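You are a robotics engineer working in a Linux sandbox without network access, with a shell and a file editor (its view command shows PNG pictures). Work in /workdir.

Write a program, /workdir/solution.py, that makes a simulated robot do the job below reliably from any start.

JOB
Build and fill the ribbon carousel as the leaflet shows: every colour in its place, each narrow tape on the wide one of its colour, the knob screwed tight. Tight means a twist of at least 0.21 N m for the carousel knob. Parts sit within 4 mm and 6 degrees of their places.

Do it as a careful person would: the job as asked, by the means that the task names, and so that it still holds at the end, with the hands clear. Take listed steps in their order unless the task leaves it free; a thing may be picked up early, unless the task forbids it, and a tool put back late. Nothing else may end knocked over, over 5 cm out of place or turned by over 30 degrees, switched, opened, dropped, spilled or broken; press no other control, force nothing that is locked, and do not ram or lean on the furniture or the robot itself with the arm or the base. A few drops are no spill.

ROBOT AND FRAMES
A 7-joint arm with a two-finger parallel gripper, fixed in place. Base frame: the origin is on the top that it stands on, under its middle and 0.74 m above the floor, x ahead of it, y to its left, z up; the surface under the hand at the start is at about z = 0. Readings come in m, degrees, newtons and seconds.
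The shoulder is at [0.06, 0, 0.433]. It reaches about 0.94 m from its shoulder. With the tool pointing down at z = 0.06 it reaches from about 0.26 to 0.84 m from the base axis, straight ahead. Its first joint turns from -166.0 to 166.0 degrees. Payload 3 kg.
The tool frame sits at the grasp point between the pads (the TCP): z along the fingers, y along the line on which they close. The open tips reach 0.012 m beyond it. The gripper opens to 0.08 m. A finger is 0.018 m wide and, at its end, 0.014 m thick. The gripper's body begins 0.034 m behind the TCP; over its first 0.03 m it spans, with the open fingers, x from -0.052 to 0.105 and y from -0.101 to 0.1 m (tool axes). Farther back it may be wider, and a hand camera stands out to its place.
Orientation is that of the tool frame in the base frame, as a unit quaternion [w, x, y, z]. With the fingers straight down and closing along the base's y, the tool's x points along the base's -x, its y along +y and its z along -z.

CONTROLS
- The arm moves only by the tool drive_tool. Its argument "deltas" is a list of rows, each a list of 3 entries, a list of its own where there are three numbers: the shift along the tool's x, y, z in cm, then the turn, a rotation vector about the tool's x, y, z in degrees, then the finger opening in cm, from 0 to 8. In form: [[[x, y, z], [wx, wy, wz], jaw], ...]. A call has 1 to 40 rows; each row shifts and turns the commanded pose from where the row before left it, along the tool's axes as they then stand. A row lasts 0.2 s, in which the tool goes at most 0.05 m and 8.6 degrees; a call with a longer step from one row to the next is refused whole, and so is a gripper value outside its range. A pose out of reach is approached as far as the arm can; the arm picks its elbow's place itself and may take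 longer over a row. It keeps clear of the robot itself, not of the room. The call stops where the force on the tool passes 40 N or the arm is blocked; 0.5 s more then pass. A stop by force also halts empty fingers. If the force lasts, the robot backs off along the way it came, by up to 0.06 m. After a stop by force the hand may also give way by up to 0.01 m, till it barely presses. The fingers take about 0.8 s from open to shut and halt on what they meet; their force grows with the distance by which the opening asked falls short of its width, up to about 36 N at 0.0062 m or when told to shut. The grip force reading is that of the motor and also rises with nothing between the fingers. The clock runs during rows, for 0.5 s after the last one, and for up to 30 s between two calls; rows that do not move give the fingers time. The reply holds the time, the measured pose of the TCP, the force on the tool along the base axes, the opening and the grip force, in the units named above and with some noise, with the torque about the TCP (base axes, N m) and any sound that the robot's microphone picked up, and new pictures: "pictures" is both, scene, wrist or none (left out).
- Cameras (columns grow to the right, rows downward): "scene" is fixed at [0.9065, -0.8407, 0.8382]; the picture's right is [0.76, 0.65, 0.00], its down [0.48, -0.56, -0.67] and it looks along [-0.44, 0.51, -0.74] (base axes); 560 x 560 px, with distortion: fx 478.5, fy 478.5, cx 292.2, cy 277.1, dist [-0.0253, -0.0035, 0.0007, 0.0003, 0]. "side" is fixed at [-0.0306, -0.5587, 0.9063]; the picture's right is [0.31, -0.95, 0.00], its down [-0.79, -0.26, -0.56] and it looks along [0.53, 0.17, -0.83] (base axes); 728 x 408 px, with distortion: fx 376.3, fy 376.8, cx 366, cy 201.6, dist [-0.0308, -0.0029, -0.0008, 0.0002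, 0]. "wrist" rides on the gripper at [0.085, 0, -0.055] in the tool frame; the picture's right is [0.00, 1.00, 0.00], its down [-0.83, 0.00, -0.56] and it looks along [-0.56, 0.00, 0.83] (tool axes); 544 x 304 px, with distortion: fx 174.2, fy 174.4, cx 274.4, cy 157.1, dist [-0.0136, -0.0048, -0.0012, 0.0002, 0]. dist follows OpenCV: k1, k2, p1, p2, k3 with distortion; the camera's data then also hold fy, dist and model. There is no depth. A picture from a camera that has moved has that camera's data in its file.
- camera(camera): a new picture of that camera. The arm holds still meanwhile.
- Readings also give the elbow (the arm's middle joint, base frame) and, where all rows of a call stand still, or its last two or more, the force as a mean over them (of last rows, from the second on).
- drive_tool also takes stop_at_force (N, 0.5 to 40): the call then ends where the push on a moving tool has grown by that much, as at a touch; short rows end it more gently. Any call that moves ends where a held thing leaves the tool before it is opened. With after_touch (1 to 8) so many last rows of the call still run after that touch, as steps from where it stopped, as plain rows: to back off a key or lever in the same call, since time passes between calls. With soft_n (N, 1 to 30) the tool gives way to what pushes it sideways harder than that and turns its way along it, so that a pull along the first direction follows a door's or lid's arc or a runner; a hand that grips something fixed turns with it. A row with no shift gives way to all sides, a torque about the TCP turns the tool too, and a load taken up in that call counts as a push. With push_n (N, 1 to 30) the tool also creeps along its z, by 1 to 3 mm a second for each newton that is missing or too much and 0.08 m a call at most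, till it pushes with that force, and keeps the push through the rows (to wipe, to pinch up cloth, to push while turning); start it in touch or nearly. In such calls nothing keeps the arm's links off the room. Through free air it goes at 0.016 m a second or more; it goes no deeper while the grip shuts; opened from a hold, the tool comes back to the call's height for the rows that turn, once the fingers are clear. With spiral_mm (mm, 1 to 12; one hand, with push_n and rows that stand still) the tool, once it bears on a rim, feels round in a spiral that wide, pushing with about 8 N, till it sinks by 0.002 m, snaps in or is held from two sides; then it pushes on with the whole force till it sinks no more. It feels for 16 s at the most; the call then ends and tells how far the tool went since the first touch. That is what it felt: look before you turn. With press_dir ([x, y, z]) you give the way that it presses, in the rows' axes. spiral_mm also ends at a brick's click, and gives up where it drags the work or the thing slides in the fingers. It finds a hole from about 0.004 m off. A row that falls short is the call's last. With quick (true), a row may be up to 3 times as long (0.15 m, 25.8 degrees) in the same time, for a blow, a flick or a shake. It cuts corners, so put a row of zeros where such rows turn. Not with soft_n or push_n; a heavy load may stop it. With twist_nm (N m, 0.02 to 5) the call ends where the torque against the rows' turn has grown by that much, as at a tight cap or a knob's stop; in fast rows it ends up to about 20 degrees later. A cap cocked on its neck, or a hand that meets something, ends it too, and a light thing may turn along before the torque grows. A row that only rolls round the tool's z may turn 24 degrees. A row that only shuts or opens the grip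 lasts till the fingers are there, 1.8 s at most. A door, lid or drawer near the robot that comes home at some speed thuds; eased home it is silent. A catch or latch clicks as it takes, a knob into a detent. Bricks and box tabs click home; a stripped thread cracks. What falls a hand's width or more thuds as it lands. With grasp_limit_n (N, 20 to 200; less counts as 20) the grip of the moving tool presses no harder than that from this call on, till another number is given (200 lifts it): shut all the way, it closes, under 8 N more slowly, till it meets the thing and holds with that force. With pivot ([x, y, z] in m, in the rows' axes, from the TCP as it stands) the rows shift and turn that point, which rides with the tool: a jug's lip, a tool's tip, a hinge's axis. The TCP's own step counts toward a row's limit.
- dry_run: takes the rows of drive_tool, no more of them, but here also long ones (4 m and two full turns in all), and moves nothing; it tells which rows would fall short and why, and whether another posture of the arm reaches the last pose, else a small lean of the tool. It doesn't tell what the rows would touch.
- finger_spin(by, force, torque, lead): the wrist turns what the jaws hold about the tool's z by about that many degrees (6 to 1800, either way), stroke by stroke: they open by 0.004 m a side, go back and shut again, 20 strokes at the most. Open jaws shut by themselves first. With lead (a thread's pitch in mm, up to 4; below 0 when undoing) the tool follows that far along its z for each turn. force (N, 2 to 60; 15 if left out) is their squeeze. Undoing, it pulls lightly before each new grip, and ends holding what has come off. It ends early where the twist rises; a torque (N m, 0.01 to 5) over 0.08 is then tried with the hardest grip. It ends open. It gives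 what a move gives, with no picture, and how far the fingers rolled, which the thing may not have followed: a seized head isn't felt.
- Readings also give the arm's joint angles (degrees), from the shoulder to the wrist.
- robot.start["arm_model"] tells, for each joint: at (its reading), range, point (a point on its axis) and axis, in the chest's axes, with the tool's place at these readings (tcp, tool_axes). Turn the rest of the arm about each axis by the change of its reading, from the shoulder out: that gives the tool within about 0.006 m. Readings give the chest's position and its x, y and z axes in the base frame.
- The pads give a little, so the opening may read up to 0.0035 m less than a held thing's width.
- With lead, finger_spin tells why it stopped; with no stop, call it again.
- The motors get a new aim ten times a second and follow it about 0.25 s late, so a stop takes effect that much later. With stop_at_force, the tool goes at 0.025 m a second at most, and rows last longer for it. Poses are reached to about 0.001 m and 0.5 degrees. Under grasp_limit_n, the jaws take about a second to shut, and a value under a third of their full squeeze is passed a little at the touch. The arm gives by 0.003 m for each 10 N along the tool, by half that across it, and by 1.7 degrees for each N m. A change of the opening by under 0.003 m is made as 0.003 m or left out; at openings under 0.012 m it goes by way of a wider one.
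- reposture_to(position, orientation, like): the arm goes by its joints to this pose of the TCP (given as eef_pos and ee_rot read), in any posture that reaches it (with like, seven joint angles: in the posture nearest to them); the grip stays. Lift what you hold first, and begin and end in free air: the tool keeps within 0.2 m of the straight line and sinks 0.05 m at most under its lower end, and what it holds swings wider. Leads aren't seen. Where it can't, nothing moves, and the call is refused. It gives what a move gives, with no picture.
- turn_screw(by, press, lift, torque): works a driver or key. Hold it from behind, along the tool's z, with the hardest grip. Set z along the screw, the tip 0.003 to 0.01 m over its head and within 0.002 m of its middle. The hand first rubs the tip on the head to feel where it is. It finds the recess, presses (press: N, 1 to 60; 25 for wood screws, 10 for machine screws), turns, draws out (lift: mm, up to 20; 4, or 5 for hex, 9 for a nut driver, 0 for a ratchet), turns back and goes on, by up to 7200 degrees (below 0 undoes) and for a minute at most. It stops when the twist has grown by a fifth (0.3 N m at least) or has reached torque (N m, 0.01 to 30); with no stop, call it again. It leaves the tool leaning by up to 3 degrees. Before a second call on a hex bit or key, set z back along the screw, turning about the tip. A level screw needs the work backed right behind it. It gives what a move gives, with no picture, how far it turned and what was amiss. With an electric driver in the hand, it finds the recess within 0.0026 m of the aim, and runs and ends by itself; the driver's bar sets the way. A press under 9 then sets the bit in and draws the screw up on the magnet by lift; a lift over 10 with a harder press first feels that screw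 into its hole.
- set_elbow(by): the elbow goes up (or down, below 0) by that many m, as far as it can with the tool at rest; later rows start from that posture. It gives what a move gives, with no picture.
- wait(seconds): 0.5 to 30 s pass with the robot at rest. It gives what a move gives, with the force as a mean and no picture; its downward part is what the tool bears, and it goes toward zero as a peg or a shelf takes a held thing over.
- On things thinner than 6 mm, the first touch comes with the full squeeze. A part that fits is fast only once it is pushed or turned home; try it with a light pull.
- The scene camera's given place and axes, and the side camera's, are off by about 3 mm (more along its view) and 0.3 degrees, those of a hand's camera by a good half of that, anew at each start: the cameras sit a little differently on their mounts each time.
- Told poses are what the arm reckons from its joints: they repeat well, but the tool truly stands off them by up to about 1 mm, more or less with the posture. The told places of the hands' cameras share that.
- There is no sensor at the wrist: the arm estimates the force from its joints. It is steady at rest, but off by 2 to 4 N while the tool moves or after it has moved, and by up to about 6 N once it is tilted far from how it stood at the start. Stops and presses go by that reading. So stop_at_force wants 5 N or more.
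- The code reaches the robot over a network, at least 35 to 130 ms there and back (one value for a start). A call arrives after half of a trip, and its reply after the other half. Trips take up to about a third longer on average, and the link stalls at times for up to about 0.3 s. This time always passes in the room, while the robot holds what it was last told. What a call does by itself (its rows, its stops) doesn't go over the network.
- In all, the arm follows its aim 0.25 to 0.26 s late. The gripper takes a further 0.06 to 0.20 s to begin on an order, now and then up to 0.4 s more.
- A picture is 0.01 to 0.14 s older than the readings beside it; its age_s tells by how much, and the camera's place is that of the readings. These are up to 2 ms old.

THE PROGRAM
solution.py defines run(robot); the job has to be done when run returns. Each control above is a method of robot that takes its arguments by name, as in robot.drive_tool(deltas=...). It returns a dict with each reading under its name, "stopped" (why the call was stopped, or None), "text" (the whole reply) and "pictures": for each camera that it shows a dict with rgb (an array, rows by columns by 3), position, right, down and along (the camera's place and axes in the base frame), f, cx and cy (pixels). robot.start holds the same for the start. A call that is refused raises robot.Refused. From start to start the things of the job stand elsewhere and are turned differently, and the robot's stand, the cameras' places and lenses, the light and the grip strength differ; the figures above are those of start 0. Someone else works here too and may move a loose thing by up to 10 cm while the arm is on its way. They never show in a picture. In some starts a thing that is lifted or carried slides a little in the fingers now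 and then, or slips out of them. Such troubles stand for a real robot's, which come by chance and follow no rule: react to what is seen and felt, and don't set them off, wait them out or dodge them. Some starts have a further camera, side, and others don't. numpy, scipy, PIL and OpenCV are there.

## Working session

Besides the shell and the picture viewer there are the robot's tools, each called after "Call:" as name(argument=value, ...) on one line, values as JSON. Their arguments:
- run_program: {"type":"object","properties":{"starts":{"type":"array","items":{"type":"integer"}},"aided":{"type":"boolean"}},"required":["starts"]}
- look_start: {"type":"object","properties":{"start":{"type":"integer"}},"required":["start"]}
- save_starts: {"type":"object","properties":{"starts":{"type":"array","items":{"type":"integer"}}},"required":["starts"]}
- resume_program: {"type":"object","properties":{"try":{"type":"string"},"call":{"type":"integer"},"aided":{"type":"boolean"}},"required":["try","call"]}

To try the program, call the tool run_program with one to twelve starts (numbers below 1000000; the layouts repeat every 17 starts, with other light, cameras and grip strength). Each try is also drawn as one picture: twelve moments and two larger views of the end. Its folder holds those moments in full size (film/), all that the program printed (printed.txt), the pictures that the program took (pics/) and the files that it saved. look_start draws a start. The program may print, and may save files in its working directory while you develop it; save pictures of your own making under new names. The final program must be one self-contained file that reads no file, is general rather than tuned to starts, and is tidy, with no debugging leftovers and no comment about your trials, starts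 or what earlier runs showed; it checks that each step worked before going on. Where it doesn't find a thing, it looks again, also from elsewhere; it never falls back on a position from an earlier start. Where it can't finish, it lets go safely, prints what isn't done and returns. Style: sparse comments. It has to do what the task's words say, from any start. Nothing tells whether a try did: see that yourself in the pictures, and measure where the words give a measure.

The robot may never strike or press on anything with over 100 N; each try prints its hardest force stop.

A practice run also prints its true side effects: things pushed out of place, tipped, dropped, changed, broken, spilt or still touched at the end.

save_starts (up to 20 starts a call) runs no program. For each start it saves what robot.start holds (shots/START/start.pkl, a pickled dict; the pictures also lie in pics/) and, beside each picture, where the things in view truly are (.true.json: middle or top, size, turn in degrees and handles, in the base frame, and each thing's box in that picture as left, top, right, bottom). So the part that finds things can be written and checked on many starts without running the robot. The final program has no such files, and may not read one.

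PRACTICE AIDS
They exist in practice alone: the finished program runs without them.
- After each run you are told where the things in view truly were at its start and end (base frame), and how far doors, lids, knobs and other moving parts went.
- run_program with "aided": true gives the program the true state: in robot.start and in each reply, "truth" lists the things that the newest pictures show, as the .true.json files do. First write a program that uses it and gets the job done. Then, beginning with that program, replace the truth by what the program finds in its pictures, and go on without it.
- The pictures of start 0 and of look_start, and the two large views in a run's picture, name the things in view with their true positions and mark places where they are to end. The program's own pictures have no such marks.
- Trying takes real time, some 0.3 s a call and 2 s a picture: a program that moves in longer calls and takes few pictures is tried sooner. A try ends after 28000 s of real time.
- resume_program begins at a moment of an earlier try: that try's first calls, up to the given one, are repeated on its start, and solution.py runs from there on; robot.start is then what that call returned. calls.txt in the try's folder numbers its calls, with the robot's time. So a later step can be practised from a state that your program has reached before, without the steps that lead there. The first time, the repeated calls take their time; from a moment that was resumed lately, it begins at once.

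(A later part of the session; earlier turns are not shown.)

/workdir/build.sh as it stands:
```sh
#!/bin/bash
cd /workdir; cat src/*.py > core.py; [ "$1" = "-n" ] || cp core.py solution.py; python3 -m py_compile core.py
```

```bash
cd /workdir && cat src/e_plan.py
```

```text
# ---------------------------------------------------------------- planning

# Boxes of the hand for y >= 0, in mm of the tool frame; the finger's count from its pad.
FINGER = np.array([[(-9.5, 0, -8), (9.5, 15, 12)], [(-10.5, 0, -20), (10.5, 21, -8)],
                   [(-10.5, 0, -34), (10.5, 27, -20)]]) * MM
PALM = np.array([[(-22, -1, -50), (22, 102, -34)], [(-31, -1, -110), (31, 102, -50)],
                 [(-52, -1, -110), (-20, 17, -56)], [(20, -1, -100), (70, 16, -50)],
                 [(68, -1, -80), (108, 16, -40)], [(-50, -1, -260), (50, 50, -110)]]) * MM
CORNERS = lattice((0, 1), (0, 1), (0, 1))
# Balls that fill the arm's links, in mm: along a joint's axis, along the next one's, radius.
FOREARM = np.array([(0, 80, 55), (-60, 88, 38), (-110, 80, 38), (-160, 55, 45), (-210, 10, 60), (0, 0, 55)]) * MM
WRIST = np.array([(0, -140, 50), (0, -85, 50)]) * MM
COLUMN = np.array([(-260, 0, 70), (-200, 0, 62), (-140, 0, 62), (-80, 0, 62), (0, -65, 63), (0, 0, 63), (0, 65, 63)]) * MM
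BUILT = Shape([Lathe([(88, 0), (88, 106)]), Lathe([(16, 106), (16, 160)])], 88, 160)
STAND_OFF = 0.075
BERTH = 0.02
# What it costs to stand a part on the mat before it can be mounted, and to lay it elsewhere first.
DETOUR, LONG_DETOUR = 6, 20

Held = namedtuple("Held", "part pose")
Plan = namedtuple("Plan", "cost tool ready joints target", defaults=[None])


def hand_boxes(opening):
    boxes = np.concatenate([FINGER + Y * opening / 2, PALM])
    boxes[len(FINGER):, 0, 1] = -boxes[len(FINGER):, 1, 1]
    return boxes


def room(tool, opening, cloud, held=None, enough=0.03):
    """Least distance from the hand, and what it holds, to a cloud of points."""
    points = tool.local(cloud)
    points = points[(np.abs(points[:, :2]) < 0.11 + enough).all(1)]
    least = enough
    if held:
        shape = held.part.shape
        own = held.pose.local(points)
        least = shape.distance(own[np.linalg.norm(own - shape.middle, axis=1) < shape.size + enough]).min(initial=least)
    points[:, 1] = np.abs(points[:, 1])
    points = points[points[:, 2] < 0.012 + enough]
    for low, high in hand_boxes(opening):
        least = np.linalg.norm(np.maximum(np.maximum(low - points, points - high), 0), axis=1).min(initial=least)
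    return least


def cheapest(options, assess):
    """The best plan among (least cost, option) pairs; `assess` gives a plan with the further cost, or None."""
    best = None
    for cost, option in sorted(options, key=lambda item: item[0]):
        if best and cost >= best.cost - 0.05:
            break
        plan = assess(option, best.cost - cost if best else np.inf)
        if plan and (not best or cost + plan.cost < best.cost):
            best = plan._replace(cost=cost + plan.cost)
    return best


class Planner:
    """Chooses grasps, places and ways that keep the hand and the arm off everything on the bench."""

    def __init__(self, bench, arm):
        self.bench, self.arm, self.chain = bench, arm, arm.chain
        self.shunned = []

    def headroom(self, tool, opening):
        boxes = hand_boxes(opening)
        corners = (boxes[:, None, 0] + CORNERS * (boxes[:, None, 1] - boxes[:, None, 0])).reshape(-1, 3)
        corners = tool(np.vstack([corners, corners * (1, -1, 1)]))
        return (corners[:, 2] - MAT_TOP * (self.bench.overhang(corners) < 0.004)).min()

    def arm_room(self, joints):
        """Least distance from the forearm and the wrist to the leaflet, the carousel, the kit and the robot's column."""
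        _, points, axes = self.chain.forward(joints)
        balls = np.vstack([points[5] + FOREARM[:, :2] @ axes[4:6], points[6] + WRIST[:, :2] @ axes[5:7]])
        column = points[0] + COLUMN[:, :2] @ axes[:2]
        gaps = [LEAFLET.distance(self.bench.leaflet.local(balls)) - 0.01, BUILT.distance(self.bench.base.local(balls)),
                balls[:, 2] - 0.06, (np.linalg.norm(balls[:, None] - column, axis=2) - COLUMN[:, 2]).min(1)]
        return (np.min(gaps, axis=0) - np.r_[FOREARM[:, 2], WRIST[:, 2]]).min()

    def postures(self, tool, ready):
        """Plan for working at `tool`, coming from `ready`; None if the arm can't do both in one posture."""
        there = self.chain.solve(tool)
        joints = None if there is None else self.chain.solve(ready, there)
        if joints is None or np.abs(joints - there).max() > 50:
            return None
        free = min(map(self.arm_room, (there, joints)))
        if free < 0.014:
            return None
        failures = sum(alike(ready, pose, 0.035, 25) for pose in self.shunned)
        cost = np.abs(joints - self.arm.joints).max() / 500 + 2 * ramp(free, 0.04, 0.014) + 5 * failures
        return Plan(cost + max(map(self.chain.strain, (there, joints))), tool, ready, joints)

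    def holds(self, part):
        """Ways to take a part by its sides, as (cost, tool pose)."""
        shape, pose = part.shape, part.pose
        lying = abs(pose.axis[2]) < 0.6
        leans = np.array([30, 35, 40, 45, 55, 62, 68, 75, 90] if lying else [0, 10, 18, 25, 30, 35, 40])
        spins = np.array([0, 20, -20, 180, 200, 160]) if lying else np.arange(0, 360, 10)
        drops = np.array([0, -4, 4, 9, 0.45 * shape.height / MM] if lying else [0]) * MM
        for axis in (pose.axis, -pose.axis) if part.reversible else (pose.axis,):
            level = unit(np.cross(Z, axis)) if abs(axis[2]) < 0.995 else unit(np.cross(axis, X))
            for spin, lean, drop in lattice(spins, (*leans, *-leans[leans > 0]), drops[drops < part.grip - 0.004]):
                closing = turn(axis * spin) @ level
                ahead = turn(closing * lean) @ -axis
                if ahead[2] > -0.4:
                    continue
                tool = Pose(pose(shape.middle) + axis * (part.grip - drop - shape.height / 2),
                            np.c_[np.cross(closing, ahead), closing, ahead])
                least = max((self.headroom(tool, part.jaw) - 1.3 * MM) / ahead[2], 0)
                # The pads must reach past a lying part's axis, else they squeeze it out.
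                most = 12 + (9 * abs(ahead @ axis) - 3) / math.sin(math.radians(abs(lean))) if lying else 7
                for back in np.arange(least / MM, 13 if shape is DECK else most, 1.5 if lying and shape is DOWEL else 5 if lying else 3):
                    cost = abs(lean) / 15 + back / 3 + abs(drop) / 0.006 + 4 * abs(closing[2]) * lying
                    # Seen along the rack, the dowels hide each other.
                    cost += 2 * ramp(abs(closing @ pose.R[:, 1]), 0.6, 0.95) * part.racked
                    yield cost, tool.shifted(-ahead * back * MM)

    def grasp(self, part, like=None):
        """The best way to take a part, with what it will cost to mount it from that hold."""
        cloud = self.bench.cloud(part, near=part.pose.p)
        own = part.pose(part.shape.skin)
        onward = {}

        def assess(tool, budget):
            if self.headroom(tool, part.jaw) < MM or room(tool, part.jaw, own) < 3 * MM:
                return None
            free = min(room(tool.shifted(-tool.axis * back), part.jaw, cloud) for back in (0, 0.02, 0.045))
            cost = 5 * ramp(free, 0.013, 0.002) ** 2
            if free < 1.5 * MM or cost > budget:
                return None
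            plan = self.postures(tool, tool.shifted(-tool.axis * STAND_OFF))
            if plan is None or plan.cost + cost > budget:
                return None
            held = in_hand(part, tool)
            key = tuple(np.round(np.r_[held.pose.p / 0.002, held.pose.R[:, ::2].ravel() * 12]))
            if key not in onward:
                mounting = self.berth(held, self.bench.seat(part), part.entry)
                detour = DETOUR if self.settled(held) else LONG_DETOUR
                onward[key] = min(mounting.cost, detour) if mounting else detour
            return plan._replace(cost=plan.cost + cost + onward[key])

        def change(tool):
            return 1.5 * ramp(np.linalg.norm(rotvec(tool.R @ like.R.T)), 3, 10) if like else 0.0

        return cheapest([(cost + change(tool), tool) for cost, tool in self.holds(part)], assess)

    def berth(self, held, target, entry, like=None):
        """The best way to bring the held part down onto a target pose."""
        part = held.part
        mounting = np.allclose(target.p, self.bench.seat(part).p, atol=0.005)
        if mounting and part.shape is KNOB and angle(held.pose.axis, -Z) > 4:
            return None
        cloud = self.bench.cloud(part, near=target.p)
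        drop = fall(held) * mounting

        def assess(tool, budget):
            free = room(tool.shifted(Z * drop), part.width + 0.008, cloud) + 0.006 * (drop > 0)
            cost = 4 * ramp(free, 0.012, 0.002) ** 2
            if free < 2 * MM or cost > budget or self.headroom(tool, part.width) < 0.5 * MM:
                return None
            plan = self.postures(tool, tool.shifted(Z * (entry + BERTH)))
            return plan and plan._replace(cost=plan.cost + cost, target=target)

        options = []
        for heading in range(0, 360, 90 if part.shape is DECK and mounting else 10):
            tool = Pose(target.p, target.R @ turn(Z * heading)) @ held.pose.inverse()
            outward = unit(tool.R[:2, 0]) @ unit((target.p - self.bench.base.p)[:2]) if part.seat[:2].any() else 1.0
            change = 1.5 * ramp(np.linalg.norm(rotvec(tool.R @ like.R.T)), 6, 12) if like else 0.0
            options.append((0.3 * (1 - outward) + change, tool))
        return cheapest(options, assess)

    def settled(self, held):
        """The hold with the part as it stands once let go on the mat, or None if the hand can't stand it there.
        From a slanting hold it is set on its edge, leaning by half of what would tip it over."""
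        shape, slant = held.part.shape, held.pose.axis
        foot = shape.bodies[0].r[0]
        lean = np.clip(angle(slant, -Z) - 20, 0, math.degrees(math.atan2(foot, shape.height / 2)) / 2)
        edge, R = X * foot * np.sign(slant[0]), turn(Y * lean * np.sign(slant[0]))
        held = Held(held.part, held.pose @ Pose(edge - R @ edge, R))
        clear = self.headroom(self.bench.mat @ held.pose.inverse(), held.part.width) > 1.5 * MM
        return held if clear and shape is not DOWEL and angle(held.pose.axis, -Z) < 56 else None

    def parking(self, held):
        """A plan to put the held part on a free spot of the mat: standing, or else lying where it is better taken."""
        part, shape, mat = held.part, held.part.shape, self.bench.mat
        cloud = self.bench.cloud(part)
        cloud = cloud[cloud[:, 2] < 0.15]
        spots = []
        for place in mat(lattice(span(0.35, 0.025), np.arange(-0.2, 0.09, 0.02), [0.0])):
            free = np.linalg.norm(cloud[:, :2] - place[:2], axis=1).min() - shape.size
            reach = np.linalg.norm((place - self.chain.shoulder)[:2])
            if free > 0.005 and self.bench.overhang(place) < -shape.size:
                spots.append((3 * ramp(free, 0.08, 0.005) + 20 * max(abs(reach - 0.52) - 0.14, 0)
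                              + np.linalg.norm(place - self.arm.pose.p), place))
        spots.sort(key=lambda item: item[0])
        standing = self.settled(held)
        plan = standing and cheapest(spots[:25], lambda place, _: self.berth(standing, Pose(place, mat.R), 0.05))
        if plan:
            return plan

        def assess(target, _):
            trial = copy.copy(part)
            trial.pose = target
            plan = self.berth(held, target, 0.05)
            again = plan and self.grasp(trial)
            return again and plan._replace(cost=max(again.cost - 2 * DETOUR, 0))

        targets = [shape.resting(place, turn(Z * (bearing(self.chain.shoulder - place) + spin)) @ turn(Y * 90), MAT_TOP)
                   for spin in (0, 180, 60, -60, 120, -120) for _, place in spots[:24:6]]
        return cheapest([(i / 3, target) for i, target in enumerate(targets)], assess)

    def vantage(self, place, heading):
        """A free pose with the tool pointing down, as near to the one asked as the arm can manage."""
        cloud = self.bench.cloud()
        inward = unit((self.chain.shoulder - place) * (1, 1, 0))

        def assess(tool, _):
            return self.postures(tool, tool) if room(tool, self.arm.jaw, cloud) > 0.024 else None

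        return cheapest([(abs(spin) / 25 + abs(pull) / 0.05 + up / 0.04,
                          tool_down(place + inward * pull + Z * up, heading + spin))
                         for spin in (0, -20, 20, -45, 45, -90, 90) for pull in (0, 0.04, -0.04, 0.09, -0.09, 0.16, 0.25)
                         for up in (0, 0.04, 0.1)], assess)

    def route(self, goal, held=None):
        """Postures to pass through on the way to the goal posture, or None."""
        cloud = self.bench.cloud(held and held.part)
        opening = max(self.arm.jaw, self.arm.opening)

        def free(joints):
            tool = self.chain.forward(joints)[0]
            low = min(self.headroom(tool, opening), (tool @ held.pose)(held.part.shape.skin)[:, 2].min() if held else 1)
            return min(room(tool, opening, cloud, held), self.arm_room(joints), low / 3)

        def passable(i, j):
            a, b = (self.chain.forward(nodes[k])[0].p for k in (i, j))
            length = np.linalg.norm(a - b) + 0.11 * np.radians(np.abs(nodes[i] - nodes[j]).max())
            shares = np.linspace(0, 1, 3 + int(length / 0.015))[1:-1]
            for share in sorted(shares, key=lambda s: abs(s - 0.5) % 0.25):
                need = min(0.018, spare[i] - 0.003 + 0.1 * share * length, spare[j] - 0.003 + 0.1 * (1 - share) * length)
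                if free(nodes[i] + share * (nodes[j] - nodes[i])) < need:
                    return False
            return True

        nodes = [self.arm.joints, goal]
        spare = list(map(free, nodes))
        if passable(0, 1):
            return [goal]
        for seed in (nodes[0], goal, (nodes[0] + goal) / 2):
            tool = self.chain.forward(seed)[0]
            out = unit((tool.p - self.chain.shoulder) * (1, 1, 0))
            for up, pull in lattice((0.025, 0.06, 0.11, 0.18, 0.27), (0, -0.08, 0.08, 0.2)):
                joints = self.chain.solve(tool.shifted(Z * up + out * pull), seed)
                if joints is not None and np.abs(joints - seed).max() < 70 and free(joints) > 0.02:
                    nodes.append(joints)
                    spare.append(0.021)
        places = np.array([self.chain.forward(joints)[0].p for joints in nodes])
        costs = (0.7 + np.abs(np.array(nodes)[:, None] - nodes).max(2) / 40 + 6 * places[:, 2]
                 + 3 * np.linalg.norm(places[:, None] - places, axis=2))
        costs[0, 1], checked = np.inf, set()
        while True:
            before = dijkstra(costs, indices=0, return_predecessors=True)[1]
            if before[1] < 0:
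                return None
            way = [1]
            while way[0]:
                way.insert(0, before[way[0]])
            for leg in zip(way, way[1:]):
                if leg not in checked and not passable(*leg):
                    costs[leg] = np.inf
                    break
                checked.add(leg)
            else:
                return [nodes[i] for i in way[1:]]


def in_hand(part, tool):
    """How a part sits once the pads have centred and squared it."""
    pose = tool.inverse() @ part.pose
    middle, axis = pose(part.shape.middle) * (1, 0, 1), unit(pose.axis * (1, 0, 1))
    R = swing(pose.axis, axis) @ pose.R
    if part.shape is not DECK:
        axis = -axis if part.reversible and axis[2] > 0 else axis
        R = np.c_[np.cross(Y, axis), Y, axis]
    return Held(part, Pose(middle - R @ part.shape.middle, R))


def fall(held):
    """How far over its seat a part has to be let go, lest the pin that it goes on meets the palm."""
    return max(0.0, (held.pose(Z * held.part.entry)[2] + 0.029) / held.pose.axis[2])
```

```bash
cd /workdir && cat src/f_job.py src/z_debug.py
```

```text
# ---------------------------------------------------------------- the job

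THREAD = 0.0085
PITCH = 1.25
TIGHT = 0.21


class Job:
    def __init__(self, robot):
        self.robot, self.arm, self.bench = robot, Arm(robot), Bench()
        self.planner = Planner(self.bench, self.arm)
        self.held = None

    def travel(self, plan):
        """Goes to where a plan begins. A way that fails is retraced, and its goal shunned from then on."""
        arm = self.arm
        if plan is None:
            raise Trouble("no pose of the arm serves")
        route = self.planner.route(plan.joints, self.held) or []
        poses = [arm.chain.forward(joints)[0] for joints in route[:-1]] + [plan.ready]
        debug("route", len(route), np.array([p.p for p in poses]).round(3).tolist(), plan.joints.round())
        for pose, joints in zip(poses, route):
            before = arm.pose, arm.joints
            arrived = arm.swing_to(pose, joints)
            self.check_hold()
            if not arrived:
                arm.swing_to(*before)
                break
        if not (route and arm.at(plan.ready)):
            self.planner.shunned.append(plan.ready)
            raise Trouble("the arm did not get through")

    def check_hold(self):
        if self.held and self.arm.opening < self.held.part.width - 0.005:
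            raise Trouble(f"the {self.held.part.name} left the fingers")

    def view_from(self, place, heading):
        for _ in range(3):
            try:
                self.travel(self.planner.vantage(place, heading))
                break
            except Trouble:
                self.arm.move(self.arm.aim.shifted(Z * 0.03), stop_at_force=10)
        return self.arm.look()

    def find_kit(self):
        """Finds the base, the mat and the leaflet, swinging the arm out of the way if it hides them."""
        arm, pictures = self.arm, self.robot.start["pictures"]
        azimuth = bearing(arm.pose.p - arm.chain.shoulder)
        for heading in (azimuth, 0, -55, 55, None):
            for view in map(View, pictures.values()):
                if self.bench.find_base(view):
                    self.bench.find_leaflet([view])
                    return
            if heading is not None:
                arm.move(arm.aim.shifted(Z * (0.45 - arm.aim.p[2])))
                pose = tool_down(turn(Z * heading) @ (0.45, 0, 0.45), heading + 180)
                arm.swing_to(pose, arm.chain.solve(pose))
                pictures = {name: self.robot.camera(camera=name)["pictures"][name] for name in pictures}
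        raise Trouble("the carousel's base is not to be seen")

    def calibrate(self):
        """Looks at the base from three sides, which tells its place and how the wrist camera sits."""
        arm, bench = self.arm, self.bench
        azimuth = bearing(bench.base.p - arm.chain.shoulder)
        rough, views = bench.base, []
        for side in (110, -150, -30):
            views.append(self.view_from(bench.base.p + Z * 0.19, azimuth + side))
            found = scan(BASE, None, [bench.base], views[-1:], 0.045, 0.003)
            bench.base = level(fit(BASE, found[0][1], views[-1:], UPRIGHT))
        arm.mount, bench.base = calibrate(BASE, bench.base, views)
        arm.gain = bench.white_balance([view.correct(arm.mount, arm.gain) for view in views])
        views = [view.correct(arm.mount, arm.gain) for view in views]
        bench.mat, bench.leaflet = (pose.shifted((bench.base.p - rough.p) * (1, 1, 0)) for pose in (bench.mat, bench.leaflet))
        debug("calibrated", arm.mount.p * 1000, rotvec(arm.mount.R), bench.base.p, (bench.base.p - rough.p) * 1000,
              [round(rate(BASE, None, bench.base, [v]), 2) for v in views], arm.gain)
        return views

    def survey(self, close=False):
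        """Pictures of the whole mat; the close ones look from its other side."""
        mat = self.bench.mat
        if close:
            return [self.view_from(mat((x, y, 0.16)), bearing(mat.R[:, 1]))
                    for y, way in ((-0.17, 1), (0.0, -1)) for x in way * span(0.37, 0.18)]
        return [self.view_from(mat((x, -0.13, 0.22)), bearing(-mat.R[:, 1])) for x in (-0.24, 0, 0.24)]

    def look_around(self, place):
        """Pictures of a place from three sides."""
        azimuth = bearing(place - self.arm.chain.shoulder)
        height = 0.14 + self.bench.floor(place) / 2
        return [self.view_from(np.r_[place[:2], height], azimuth + side) for side in (190, 80, -30)]

    def search(self, part, views):
        """Looks for a part that isn't where it was: in the views at hand, around its last place, then everywhere."""
        bench = self.bench
        if part.last is not None and not part.racked:
            if views:
                bench.share_out([part], views, GOOD, part.last)
            if part.pose is None:
                views = self.look_around(part.last)
                keep_survey(views, self, part)
                bench.share_out([part], views, 0.4, part.last, toppled=True)
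        for close in (False, True):
            if part.pose is None:
                views = views + self.survey(close)
                keep_survey(views, self, part)
                if part.racked:
                    bench.find_rack(views)
                else:
                    bench.share_out([part], views, FAINT if close else CLEAR, toppled=True)
        if part.pose is None:
            raise Trouble(f"the {part.name} is not to be seen")

    def pick(self, part):
        """Takes a part and lifts it clear. It is looked at from two heights, lest it has been moved."""
        arm, bench = self.arm, self.bench
        plan, views = None, []
        for _ in range(10):
            if part.pose is None:
                self.search(part, views)
                views = []
            plan = self.planner.grasp(part, plan and plan.tool)
            if plan is None:
                raise HemmedIn(f"no way to take the {part.name}")
            debug(" grasp", part.name, plan.cost, plan.tool.axis.round(2), bearing(plan.tool.R[:, 0]))
            if abs(arm.jaw - part.jaw) > MM:
                arm.grip(part.jaw)
            if not views or not arm.at(plan.ready, 0.012, 15):
                self.travel(plan)
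                views = [arm.look()]
                keep(part, "far", views[-1], self)
                bench.refit(part, views)
                if part.pose:
                    bench.review(part, views)
                    bench.tell_twins(part, views)
                else:
                    bench.blanks.append((part.shape, part.last))
                continue
            before = part.pose(part.shape.middle)
            self.approach(plan, plan.tool.shifted(-plan.tool.axis * 0.03))
            views = [arm.look()]
            keep(part, "near", views[-1], self)
            bench.refit(part, views, 0.006)
            if part.pose and np.linalg.norm(part.pose(part.shape.middle) - before) < 0.004:
                tool = plan.tool.shifted(part.pose(part.shape.middle) - before)
                self.approach(plan, tool.shifted(-tool.axis * 0.022), tool)
                return self.close_on(part, tool)
            arm.move(plan.ready)
            views = [arm.look()]
            if part.pose:
                bench.refit(part, views)
            else:
                self.planner.shunned.append(plan.ready)
        raise Trouble(f"the {part.name} does not keep still")

    def go(self, *goals, **options):
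        arrived = self.arm.move(*goals, **options)
        self.check_hold()
        if not arrived:
            raise Trouble("the hand was held up")

    def approach(self, plan, *goals):
        if not (self.arm.move(*goals, stop_at_force=8) or self.arm.at(goals[-1], 2.5 * MM)):
            self.planner.shunned.append(plan.ready)
            raise Trouble("the hand was held up")

    def close_on(self, part, tool):
        arm = self.arm
        self.held = in_hand(part, arm.pose)
        arm.grip(0)
        debug("  closed", arm.opening, part.width, self.held.pose.p * 1000)
        if abs(arm.opening - part.width + 0.001) > 0.004:
            self.held = None
            self.bench.blanks.append((part.shape, part.pose(part.shape.middle)))
            raise Trouble(f"the fingers did not close on the {part.name}")
        cloud = self.bench.cloud(part)
        pin = cloud[np.linalg.norm((cloud - part.pose.p)[:, :2], axis=1) < part.shape.radius + 0.004, 2]
        rise = 0.012 + max(pin.max(initial=0) - part.pose.p[2], 0)
        part.pose, part.racked = None, False
        self.go(tool.shifted(Z * rise), tool.shifted(Z * rise - tool.axis * max(STAND_OFF - rise, 0.002)))
        mishap(self, part)

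    def sight_held(self, view):
        """Measures how the held part sits in the fingers; it may have slid or swung between them."""
        part, tool = self.held.part, view.hand.pose
        shape, before = part.shape, tool @ self.held.pose
        slack = Slack((1, 0.2, 0.4), (0.1, 1, 1 if shape is DECK else 0.01), tool.R)

        def tried(pose):
            pose = fit(shape, pose, [view], slack, reaches=(5, 3, 2, 1.5, 1.5))
            return rate(shape, None, pose, [view]) or 0.0, pose

        found = [tried(before)]
        if found[0][0] < GOOD:
            guesses = []
            for x, z, pitch in lattice((-0.005, 0, 0.005), np.arange(-0.004, 0.021, 0.003), (-20, -10, 0, 10, 20)):
                pose = tool @ Pose((x, 0, z), turn(Y * pitch)) @ self.held.pose
                shifts = lattice(span(0.003, 0.001), [0.0], [0.0]) @ tool.R.T
                scores = view.match(shape, None, pose, shifts, blur=1.0)[0]
                guesses.append((scores.max(), pose.shifted(shifts[scores.argmax()])))
            found += [tried(pose) for _, pose in sorted(guesses, key=lambda item: -item[0])[:4]]
        score, pose = best(found)
        debug("  held", score, (pose(shape.middle) - before(shape.middle)) @ tool.R * 1000, rotvec(pose.R @ before.R.T) @ tool.R)
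        if score > FAINT:
            self.held = Held(part, tool.inverse() @ pose)

    def sight_carousel(self, view):
        """Finds the carousel again, near its last place or farther off; true if it was seen."""
        bench = self.bench
        others = [(self.held.part.shape, view.hand.pose @ self.held.pose)] if self.held else []
        shape = bench.carousel()

        def tried(pose):
            pose = level(fit(shape, pose, [view], Slack((2, 2, 0.01), (0.01, 0.01, 0.5)), others))
            return rate(shape, None, pose, [view], others) or 0.0, pose

        score, pose = tried(bench.base)
        if score < FAIR:
            guesses = [Pose(bench.base.p + shift, turn(Z * spin) @ bench.base.R)
                       for shift in lattice(span(0.11, 0.035), span(0.11, 0.035), [0.0]) for spin in (-24, -12, 0, 12, 24)]
            found = scan(shape, None, guesses, [view], 0.018, 0.002, others)[:4]
            found = [tried(tried(guess)[1]) for _, guess in found]
            score, pose = best([(score, pose)] + [item for item in found if item[0] > max(FAIR, score + 0.1)])
        debug("  base", score, (pose.p - bench.base.p) * 1000, rotvec(pose.R @ bench.base.R.T)[2])
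        if score > FAINT:
            bench.base = pose
        return score > FAINT

    def hover(self, part):
        """Brings the held part over its seat; gives the pose of the tool that seats it, or None if none does."""
        arm, bench = self.arm, self.bench
        plan = None
        for _ in range(5):
            first = plan is None
            plan = self.planner.berth(self.held, bench.seat(part), part.entry, plan and plan.tool)
            if plan is None:
                return None
            if not first and arm.at(plan.ready, 0.008, 6):
                return plan.tool
            debug(" berth", plan.cost, bearing(plan.tool.R[:, 0]))
            self.travel(plan)
            view = arm.look()
            keep(part, "over", view, self)
            self.sight_held(view)
            if part.shape is not DECK and not self.sight_carousel(view):
                raise Trouble("the carousel is not to be seen")
        raise Trouble(f"the {part.name} does not keep still in the fingers")

    def lower(self, part, tool):
        """Lowers the held part, feeling for the way on wherever it bears early; true if it is on its pin or in its hole."""
        arm = self.arm
        rest = THREAD if part.shape is KNOB else fall(self.held)
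        self.go(tool.shifted(Z * (part.entry + 0.006)))
        for _ in range(3):
            arm.move(arm.aim.shifted(Z * (tool.p[2] + rest - 0.003 - arm.aim.p[2])), pace=0.003, stop_at_force=7)
            self.check_hold()
            gap = arm.pose.p[2] - tool.p[2]
            debug("  gap", (arm.pose.p - tool.p) * 1000, rest * 1000)
            if gap > rest + 0.004:
                arm.feel_in(5 if part.shape is DECK else 8)
                self.check_hold()
            if not rest + 0.004 < arm.pose.p[2] - tool.p[2] < gap - 0.002:
                break
        debug("  gap", (arm.pose.p - tool.p) * 1000, rest * 1000)
        return arm.pose.p[2] - tool.p[2] < part.entry - 0.005

    def let_go(self, opening):
        self.held = None
        self.arm.grip(opening)
        self.go(self.arm.aim.shifted(Z * 0.05))

    def mount(self, part):
        """Puts the held part in its place, or on the mat if it can't go there from this hold."""
        for _ in range(3):
            tool = self.hover(part)
            if tool is None:
                break
            if self.lower(part, tool):
                if part.shape is KNOB:
                    self.screw(part, tool)
                self.let_go(part.width + 0.008)
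                return self.inspect(part)
            self.go(self.arm.aim.shifted(Z * 0.015))
        self.park()

    def inspect(self, part):
        """Sees whether a part that was let go sits on its seat."""
        bench, view = self.bench, self.arm.look()
        keep(part, "after", view, self)
        self.sight_carousel(view)
        seat = bench.seat(part)
        score, pose = bench.on_pin(part, view)
        debug("  after", score, (pose.p - seat.p) * 1000, angle(pose.axis, Z))
        part.mounted = score > FAINT and np.linalg.norm(pose.p - seat.p) < 0.0035
        part.pose, part.last = pose if score > FAINT and not part.mounted else None, seat.p

    def park(self):
        """Puts the held part on a free spot of the mat."""
        arm, part = self.arm, self.held.part
        plan = self.planner.parking(self.held)
        self.travel(plan)
        self.sight_held(arm.look())
        lowest = (plan.tool @ self.held.pose)(part.shape.skin)[:, 2].min()
        tool = plan.tool.shifted(Z * (MAT_TOP - lowest))
        self.go(tool.shifted(Z * 0.012))
        arm.move(tool.shifted(-Z * 0.001), pace=0.003, stop_at_force=6)
        self.check_hold()
        part.pose = plan.target
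        self.let_go(part.jaw)

    def screw(self, knob, tool):
        """Runs the knob down its thread and tightens it; `tool` holds it when it is down."""
        arm, bench = self.arm, self.bench
        self.held, turning = None, 720
        for _ in range(10):
            resisted = arm.spin(turning, math.copysign(PITCH, turning))
            if turning < 0:
                turning = 720
                continue
            arm.grip(knob.jaw)
            view = arm.look()
            keep(knob, "spun", view, self)
            score, pose = bench.on_pin(knob, view)
            height = (pose.p - bench.seat(knob).p)[2]
            debug("  spun", resisted, score, height * 1000, arm.pose.p - tool.p)
            if score < FAINT:
                raise Trouble("the knob has not taken its thread")
            self.go(Pose((*arm.pose.p[:2], tool.p[2] + height), arm.pose.R))
            if resisted and height < 0.003:
                break
            turning = -540 if resisted else 720
        else:
            raise Trouble("the knob does not run down its thread")
        # The arm recoils from a twist stop, so the last stroke has none: there the limited grip slips instead.
        knob.tight = any(arm.wring(torque) for torque in TIGHT * np.array([1.3, 1.15, 1.05, 1.05]))
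        debug("  tight", knob.tight)
        arm.wring(None)

    def recover(self, part):
        """Backs off after a mishap. A part that is still held stays so; else the scene is looked at anew."""
        arm = self.arm
        if self.held:
            part = self.held.part
            if arm.opening > part.width - 0.005:
                arm.move(arm.aim.shifted(Z * 0.02))
                return
            part.last = (arm.pose @ self.held.pose)(part.shape.middle)
        self.held = None
        arm.grip(max(arm.opening, part.jaw))
        arm.move(arm.aim.shifted(-arm.aim.axis * 0.05))
        if part.pose:
            self.bench.refit(part, [arm.look()])

    def make_room(self, part):
        """Moves the nearest loose part away from one that can't be taken."""
        others = [other for other in self.bench.parts if other.pose and other is not part and not other.racked]
        for other in sorted(others, key=lambda other: np.linalg.norm(other.pose.p - part.pose.p)):
            if np.linalg.norm(other.pose.p - part.pose.p) < 0.1 + other.shape.radius and self.planner.grasp(other):
                self.pick(other)
                return self.park()

    def fit_part(self, part, patient):
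        """Mounts a part, beginning anew after each mishap. One that is hemmed in waits for its turn, if patient."""
        for _ in range(6):
            try:
                if self.held and self.held.part is not part:
                    self.park()
                try:
                    if not self.held:
                        checkpoint(self, part.name)
                        self.pick(part)
                    self.mount(part)
                except HemmedIn:
                    debug("HEMMED", part.name, part.pose.p, part.pose.axis)
                    if patient:
                        return
                    self.make_room(part)
                    self.bench.refit(part, self.look_around(part.pose.p))
            except Trouble as trouble:
                print(f"{part.name}: {trouble}; trying again")
                debug("TROUBLE", trouble, self.arm.pose.p, self.arm.opening)
                self.recover(part)
            if part.mounted:
                return

    def build(self):
        if not resume(self):
            self.find_kit()
            views = self.calibrate() + self.survey()
            keep_survey(views, self)
            if not self.bench.take_stock(views, 0.4):
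                views += self.survey(close=True)
                keep_survey(views, self)
                self.bench.take_stock(views, FAINT)
        for step in [list(parts) for _, parts in groupby(self.bench.parts, lambda part: part.shape)]:
            if step[0].name == STOP_AFTER: return debug("halt")
            for patient in (True, False):
                for part in step:
                    if not part.mounted:
                        self.fit_part(part, patient)
            if not all(part.mounted for part in step):
                raise Trouble("a step of the leaflet could not be finished")

    def withdraw(self):
        """Sets down what is still held and lifts the hand clear."""
        arm = self.arm
        if self.held:
            try:
                self.park()
            except Trouble:
                arm.move(arm.aim.shifted(-Z * arm.aim.p[2]), stop_at_force=6)
                arm.grip(arm.opening + 0.01)
        arm.move(arm.aim.shifted(Z * 0.06))


def run(robot):
    job = Job(robot := Counted(robot))
    try:
        job.build()
    except Trouble as trouble:
        print(f"Stopped: {trouble}.")
    checkpoint(job, "end")
    job.withdraw()
    undone = [part.name for part in job.bench.parts if not (part.mounted and part.tight)]
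    print(f"Not done: {', '.join(undone)}." if undone else "The carousel is built and its knob is tight.")


LOG = []


def debug(*a):
    def short(x):
        if isinstance(x, np.ndarray):
            return np.round(x, 4 if np.abs(x).max() < 0.95 and x.size == 3 and x[2] > 0.005 and abs(x[0]) > 0.1 else 2).tolist()
        return round(float(x), 3) if isinstance(x, (float, np.floating)) else x
    with open("log.txt", "a") as f:
        print(*map(short, a), file=f)


def _slim(view):
    return dict(rgb=np.uint8(view.rgb), told=(view.told.p, view.told.R), camera=(view.camera.p, view.camera.R), f=view.f,
                centre=view.centre, dist=view.dist, gain=view.gain,
                hand=view.hand and (view.hand.pose.p, view.hand.pose.R, view.hand.opening))


def _state(job):
    t = lambda p: p and (p.p, p.R)
    b = job.bench
    return dict(truth=job.robot.truth, base=t(b.base), mat=t(b.mat), leaflet=t(b.leaflet), rack=t(b.rack),
                parts=[(t(p.pose), p.mounted, p.racked) for p in b.parts],
                held=job.held and (b.parts.index(job.held.part), t(job.held.pose)))


def keep(part, what, view, job):
    import pickle
    LOG.append(0)
    with open("shots.pkl", "ab") as f:
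        pickle.dump((part.name, what, [_slim(view)], _state(job)), f)


def keep_survey(views, job, part=None):
    import pickle
    with open("shots.pkl", "ab") as f:
        pickle.dump((part.name if part else "all", "survey", [_slim(v) for v in views], {**_state(job), "last": part and part.last}), f)


class Counted:
    def __init__(self, robot):
        import pickle, os
        self.robot, self.start, self.Refused, self.calls, self.time = robot, dict(robot.start), robot.Refused, 0, 0.0
        self.saved, self.truth = None, None
        if robot.start.get("time", 1) > 0.5:
            self.saved = pickle.load(open("/workdir/resume.pkl", "rb"))
            self.calls = self.saved["calls"]
            self.start = {**self.saved["start"], **{k: v for k, v in robot.start.items() if k != "pictures"}}
            self.first = self.saved["start"]
        else:
            self.first = {k: v for k, v in self.start.items()}

    def __getattr__(self, name):
        def call(**k):
            self.calls += 1
            reply = getattr(self.robot, name)(**k)
            self.time = reply.get("time", self.time)
            self.truth = reply.get("truth") or self.truth
            if "passed its limit" in (reply.get("stopped") or ""):
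                debug("FORCE40", name, self.calls, {x: y for x, y in k.items() if x != "deltas"})
            return reply
        return call


def checkpoint(job, tag):
    import pickle
    a, t = job.arm, lambda p: (p.p, p.R)
    debug(f"== {tag} call {job.robot.calls} t {job.robot.time}")
    with open("marks.pkl", "ab") as f:
        pickle.dump(dict(tag=tag, calls=job.robot.calls, state=_state(job), mount=t(a.mount), gain=a.gain, aim=t(a.aim), jaw=a.jaw,
                         lens=t(a.lens), last=[p.last for p in job.bench.parts], start=None if "first" in LOG else job.robot.first), f)
    LOG.append("first")


def resume(job):
    s = job.robot.saved
    if not s:
        return False
    P = lambda t: t and Pose(*t)
    a, b = job.arm, job.bench
    a.chain = Chain(s["start"])
    job.planner.chain = a.chain
    a.mount, a.gain, a.aim, a.jaw, a.lens = P(s["mount"]), s["gain"], P(s["aim"]), s["jaw"], P(s["lens"])
    job.planner.shunned = []
    b.base, b.mat, b.leaflet, b.rack = (P(s["state"][k]) for k in ("base", "mat", "leaflet", "rack"))
    for p, (po, m, r), last in zip(b.parts, s["state"]["parts"], s["last"]):
        p.pose, p.mounted, p.racked, p.last = P(po), m, r, last
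    return True


DROPS = {}


def mishap(job, part):
    import zlib
    a = job.arm
    rng = np.random.default_rng(zlib.crc32((part.name + str(SALT) + str(np.round(job.robot.first["eef_pos"], 3))).encode()))
    chance = DROPS.get(part.name.split()[0], DROPS.get(part.name.split()[-1], 0))
    if part.name in LOG or rng.random() >= chance:
        return
    LOG.append(part.name)
    way = (job.bench.base.p - a.aim.p) * (1, 1, 0)
    far = max(0.0, min(rng.uniform(-0.05, 0.16), np.linalg.norm(way) - 0.05 - (0.2 if part.shape is DECK else 0)))
    up = min(far, 0.06)
    tilt = 0 if part.shape is DECK or rng.random() < 0.6 else 25
    a.move(Pose(a.aim.p + Z * (up + 0.015 * (tilt > 0)), a.aim.R @ turn(Y * -tilt)))
    a.move(a.aim.shifted(unit(way) * far * 0.7))
    debug("DROP", part.name, far, tilt, a.aim.p)
    a.jaw = part.jaw
    a.move(a.aim.shifted(unit(way) * far * 0.3 + Z * 0.003), pace=0.012)
    a.grip(0)
    job.check_hold()


SALT = 0
STOP_AFTER = None
```

```bash
cd /workdir && cat t5.py t11.py vis.py && ls runs && nproc
```

```text
from vis import *
import core,sys,time,glob
core.debug=lambda *a: print('   ',*[np.round(x,2) if isinstance(x,(float,np.ndarray)) else x for x in a])
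ims=[]
for run in sys.argv[1:]:
    vs,b,h,p=shot(shots(run)[0]); t=time.time(); print(run)
    b.take_stock(vs,0.4); print('  t',round(time.time()-t,1),'missing',[p.name for p in b.parts if not p.pose])
    for p in b.parts[-2:]:
        if p.pose:
            v=min([v for v in vs if v.frames(v.project(p.pose.p),5)],key=lambda v:np.linalg.norm(v.camera.p-p.pose.p))
            ims.append(tile(v,p.shape,p.pose,size=160,label=run[4:],zoom=1.2))
sheet(ims,8)
# re-run lost-part searches on recorded look-arounds
from vis import *
import core,sys,time
core.debug=lambda *a: None
ims=[]
for run in sys.argv[1:]:
    r=shots(run)
    for i,rec in enumerate(r):
        if rec[1]!='survey' or len(rec[2])>3 or i==0: continue
        vs,b,h,p=shot(rec)
        if p is None:
            p=next(q for q in b.parts if not (q.pose or q.mounted))
        near=rec[3].get('last'); near=vs[0].hand.pose.p if near is None else near
        t=time.time(); vv=[v.besides(b.things()) for v in vs]
        f=sorted(b.sightings(p.shape,p.paint,vv,8 if p.shape in (SLEEVE,KNOB) else 3,near,True),key=lambda x:-x[0])
        if not f: print(run,i,p.name,'none'); continue
        po=f[0][1]; m=po(p.shape.middle)
        nxt=next((s for s,q in f if np.linalg.norm(q(p.shape.middle)-m)>.025),0)
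        tr=rec[3].get('truth'); d=min(((round(np.linalg.norm(np.array(x['centre'])-m)*1000),x['name'][:12],x.get('tilt')) for x in tr),default=None) if tr else None
        print(run,i,p.name,f'{f[0][0]:.2f} next {nxt:.2f}',m.round(3),round(angle(po.axis,Z)),d,f'{time.time()-t:.0f}s')
        v=min([v for v in vs if v.frames(v.project(m),5)] or vs,key=lambda v:np.linalg.norm(v.camera.p-m))
        ims.append(tile(v,p.shape,po,size=180,label=f'{run[9:]} {i} {f[0][0]:.2f}',zoom=1.1,gain=1.2))
sheet(ims,7)
from core import *
import pickle, util
def L(n,run): return pickle.load(open(f'/workdir/runs/{run}/shot_{n}.pkl','rb'))
def V(n,run,op=.08):
    p=L(n,run); return View(p,Hand(Pose(p['tcp'],p['R']),op))
def tile(v,shape,pose,others=(),size=320,label='',gain=1.0,zoom=.65):
    _,uv,_=v.outline(shape,pose,others)
    c=v.project(pose(shape.middle));h=max(shape.size/v.pixel_size(pose(shape.middle))*2*zoom,10);k=size/2/h
    im=cv2.warpAffine(np.uint8(np.clip(v.rgb*gain,0,255)),np.array([[k,0,size/2-k*c[0]],[0,k,size/2-k*c[1]]]),(size,size),flags=cv2.INTER_CUBIC)
    for u in (uv-c)*k+size/2: cv2.circle(im,(int(round(u[0])),int(round(u[1]))),1,(0,255,0),-1)
    cv2.putText(im,label,(2,12),0,.42,(255,255,0),1)
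    return im
def sheet(ims,w=5,name='b'):
    ims=list(ims)+[ims[0]*0]*(-len(ims)%w);util.save(name,np.vstack([np.hstack(ims[i:i+w]) for i in range(0,len(ims),w)]))
def draw(v,things,col=(0,255,0),k=1):
    im=cv2.resize(np.uint8(np.clip(v.rgb*v.gain,0,255)),None,fx=k,fy=k,interpolation=cv2.INTER_CUBIC)
    for sh,po in things:
        for u in v.outline(sh,po,(),4)[1]: cv2.circle(im,(int(round((u[0]+.5)*k-.5)),int(round((u[1]+.5)*k-.5))),0,col,-1)
    return im
def unslim(d):
    R=d['told'][1]
    v=View(dict(rgb=d['rgb'],right=R[:,0],down=R[:,1],along=R[:,2],position=d['told'][0],f=d['f'][0],fy=d['f'][1],cx=d['centre'][0],cy=d['centre'][1],dist=d['dist']),d['hand'] and Hand(Pose(*d['hand'][:2]),d['hand'][2]))
    v.camera=Pose(*d['camera']);v.gain=d['gain'];return v
def unstate(s):
    b=Bench();P=lambda t:t and Pose(*t)
    b.base,b.mat,b.leaflet,b.rack=(P(s[k]) for k in ('base','mat','leaflet','rack'))
    for p,(po,m,r) in zip(b.parts,s['parts']): p.pose,p.mounted,p.racked=P(po),m,r
    return b,s['held'] and Held(b.parts[s['held'][0]],P(s['held'][1]))
def shots(run):
    import glob
    f=open(glob.glob(f'/workdir/runs/{run}/shots.pkl')[0],'rb');out=[]
    while True:
        try: out.append(pickle.load(f))
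        except EOFError: return out
def shot(rec):
    n,w,vs,s=rec;b,h=unstate(s);return [unslim(v) for v in vs],b,h,next((p for p in b.parts if p.name==n),None)
def show(recs,w=3,k=1,name='b'):
    ims=[]
    for rec in recs:
        vs,b,h,p=shot(rec)
        for v in vs:
            th=b.things(h and h.part)+([(h.part.shape,v.hand.pose@h.pose)] if h else [])
            im=draw(v,th,k=k);cv2.putText(im,rec[0]+' '+rec[1],(3,14),0,.5,(255,255,0),1);ims.append(im)
    sheet(ims,w,name)
002_start1
003_start0
004_start15
005_start15
006_start15
007_start15
008_start10
009_start10
010_start1
010_start3
011_start14
012_start14
013_start14
013_start7
014_start14
014_start2
014_start5
014_start7
015_start7
016_start7
017_start7
018_start14
019_start0
019_start10
019_start4
019_start9
020_start0
021_start10
021_start11
021_start12
021_start6
021_start8
022_start1
022_start13
022_start16
022_start3
2
```

```bash
cd /workdir && ./build.sh && time python3 t5.py 022_start1 022_start13 022_start16 022_start3 021_start10 021_start11 021_start12 021_start6 021_start8 019_start0 019_start4 019_start9 014_start2 014_start5 014_start7 014_start14 2>&1 | tail -90
```

```text
022_start1
    stock narrow green tape [0.55 0.51 0.17] 0.51
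      rack 0.62 None
    stock knob [0.6  0.32 0.17] 0.6
  t 20.8 missing []
022_start13
      rack 0.6 None
    stock sleeve [0.28 0.26 0.24] 0.06
    stock knob [0.52 0.27 0.23] 0.52
  t 25.4 missing ['sleeve']
022_start16
    stock narrow blue tape [0.55 0.41 0.  ] 0.41
    stock narrow pink tape [0.55 0.47 0.35] 0.55
      rack 0.54 None
  t 21.7 missing []
022_start3
    stock narrow blue tape [0.61 0.37 0.18] 0.37
      rack 0.54 None
  t 21.3 missing ['narrow blue tape']
021_start10
    stock wide green tape [0.53 0.48 0.08] 0.53
      rack 0.6 None
  t 20.9 missing []
021_start11
    stock narrow blue tape [0.65 0.48 0.18] 0.48
      rack 0.57 None
  t 22.6 missing []
021_start12
    stock narrow blue tape [0.62 0.52 0.28] 0.52
      rack 0.65 None
  t 19.4 missing []
021_start6
    stock narrow green tape [0.6  0.45 0.2 ] 0.45
      rack 0.55 None
  t 15.8 missing []
021_start8
    stock deck [0.6  0.2  0.16] 0.6
    stock wide pink tape [0.58 0.47 0.37] 0.47
    stock narrow green tape [0.61 0.55 0.  ] 0.55
    stock narrow pink tape [0.58 0.42 0.22] 0.58
      rack 0.51 None
    stock knob [0.58 0.33 0.26] 0.58
  t 19.0 missing []
019_start0
    stock narrow blue tape [0.57 0.54 0.  ] 0.54
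      rack 0.62 None
    stock sleeve [0.56 0.38 0.31] 0.56
    stock knob [0.6  0.37 0.37] 0.6
  t 21.1 missing []
019_start4
    stock orange spool [0.52 0.41 0.09] 0.52
    stock narrow green tape [0.58 0.51 0.  ] 0.58
      rack 0.56 None
    stock sleeve [0.55 0.17 0.16] 0.55
  t 16.5 missing []
019_start9
    stock narrow pink tape [0.47 0.46 0.33] 0.47
      rack 0.44 None
  t 20.2 missing []
014_start2
    stock deck [0.58 0.18 0.07] 0.58
    stock narrow pink tape [0.53 0.52 0.37] 0.53
      rack 0.46 None
    stock sleeve [0.43 0.19 0.17] 0.43
    stock knob [0.57 0.15 0.14] 0.57
  t 22.2 missing []
014_start5
    stock narrow green tape [0.51 0.47 0.  ] 0.47
    stock narrow blue tape [0.63 0.57 0.25] 0.57
      rack 0.64 None
  t 21.5 missing []
014_start7
    stock deck [0.58 0.22 0.14] 0.58
    stock narrow green tape [0.56 0.53 0.  ] 0.56
    stock narrow blue tape [0.55 0.48 0.2 ] 0.48
      rack 0.51 None
    stock sleeve [0.51 0.37 0.32] 0.51
    stock knob [0.59 0.31 0.12] 0.59
  t 19.5 missing []
014_start14
    stock purple spool [0.59 0.   0.  ] 0.59
      rack 0.57 None
  t 19.7 missing []
real	5m29.348s
user	5m27.592s
sys	0m3.587s
```

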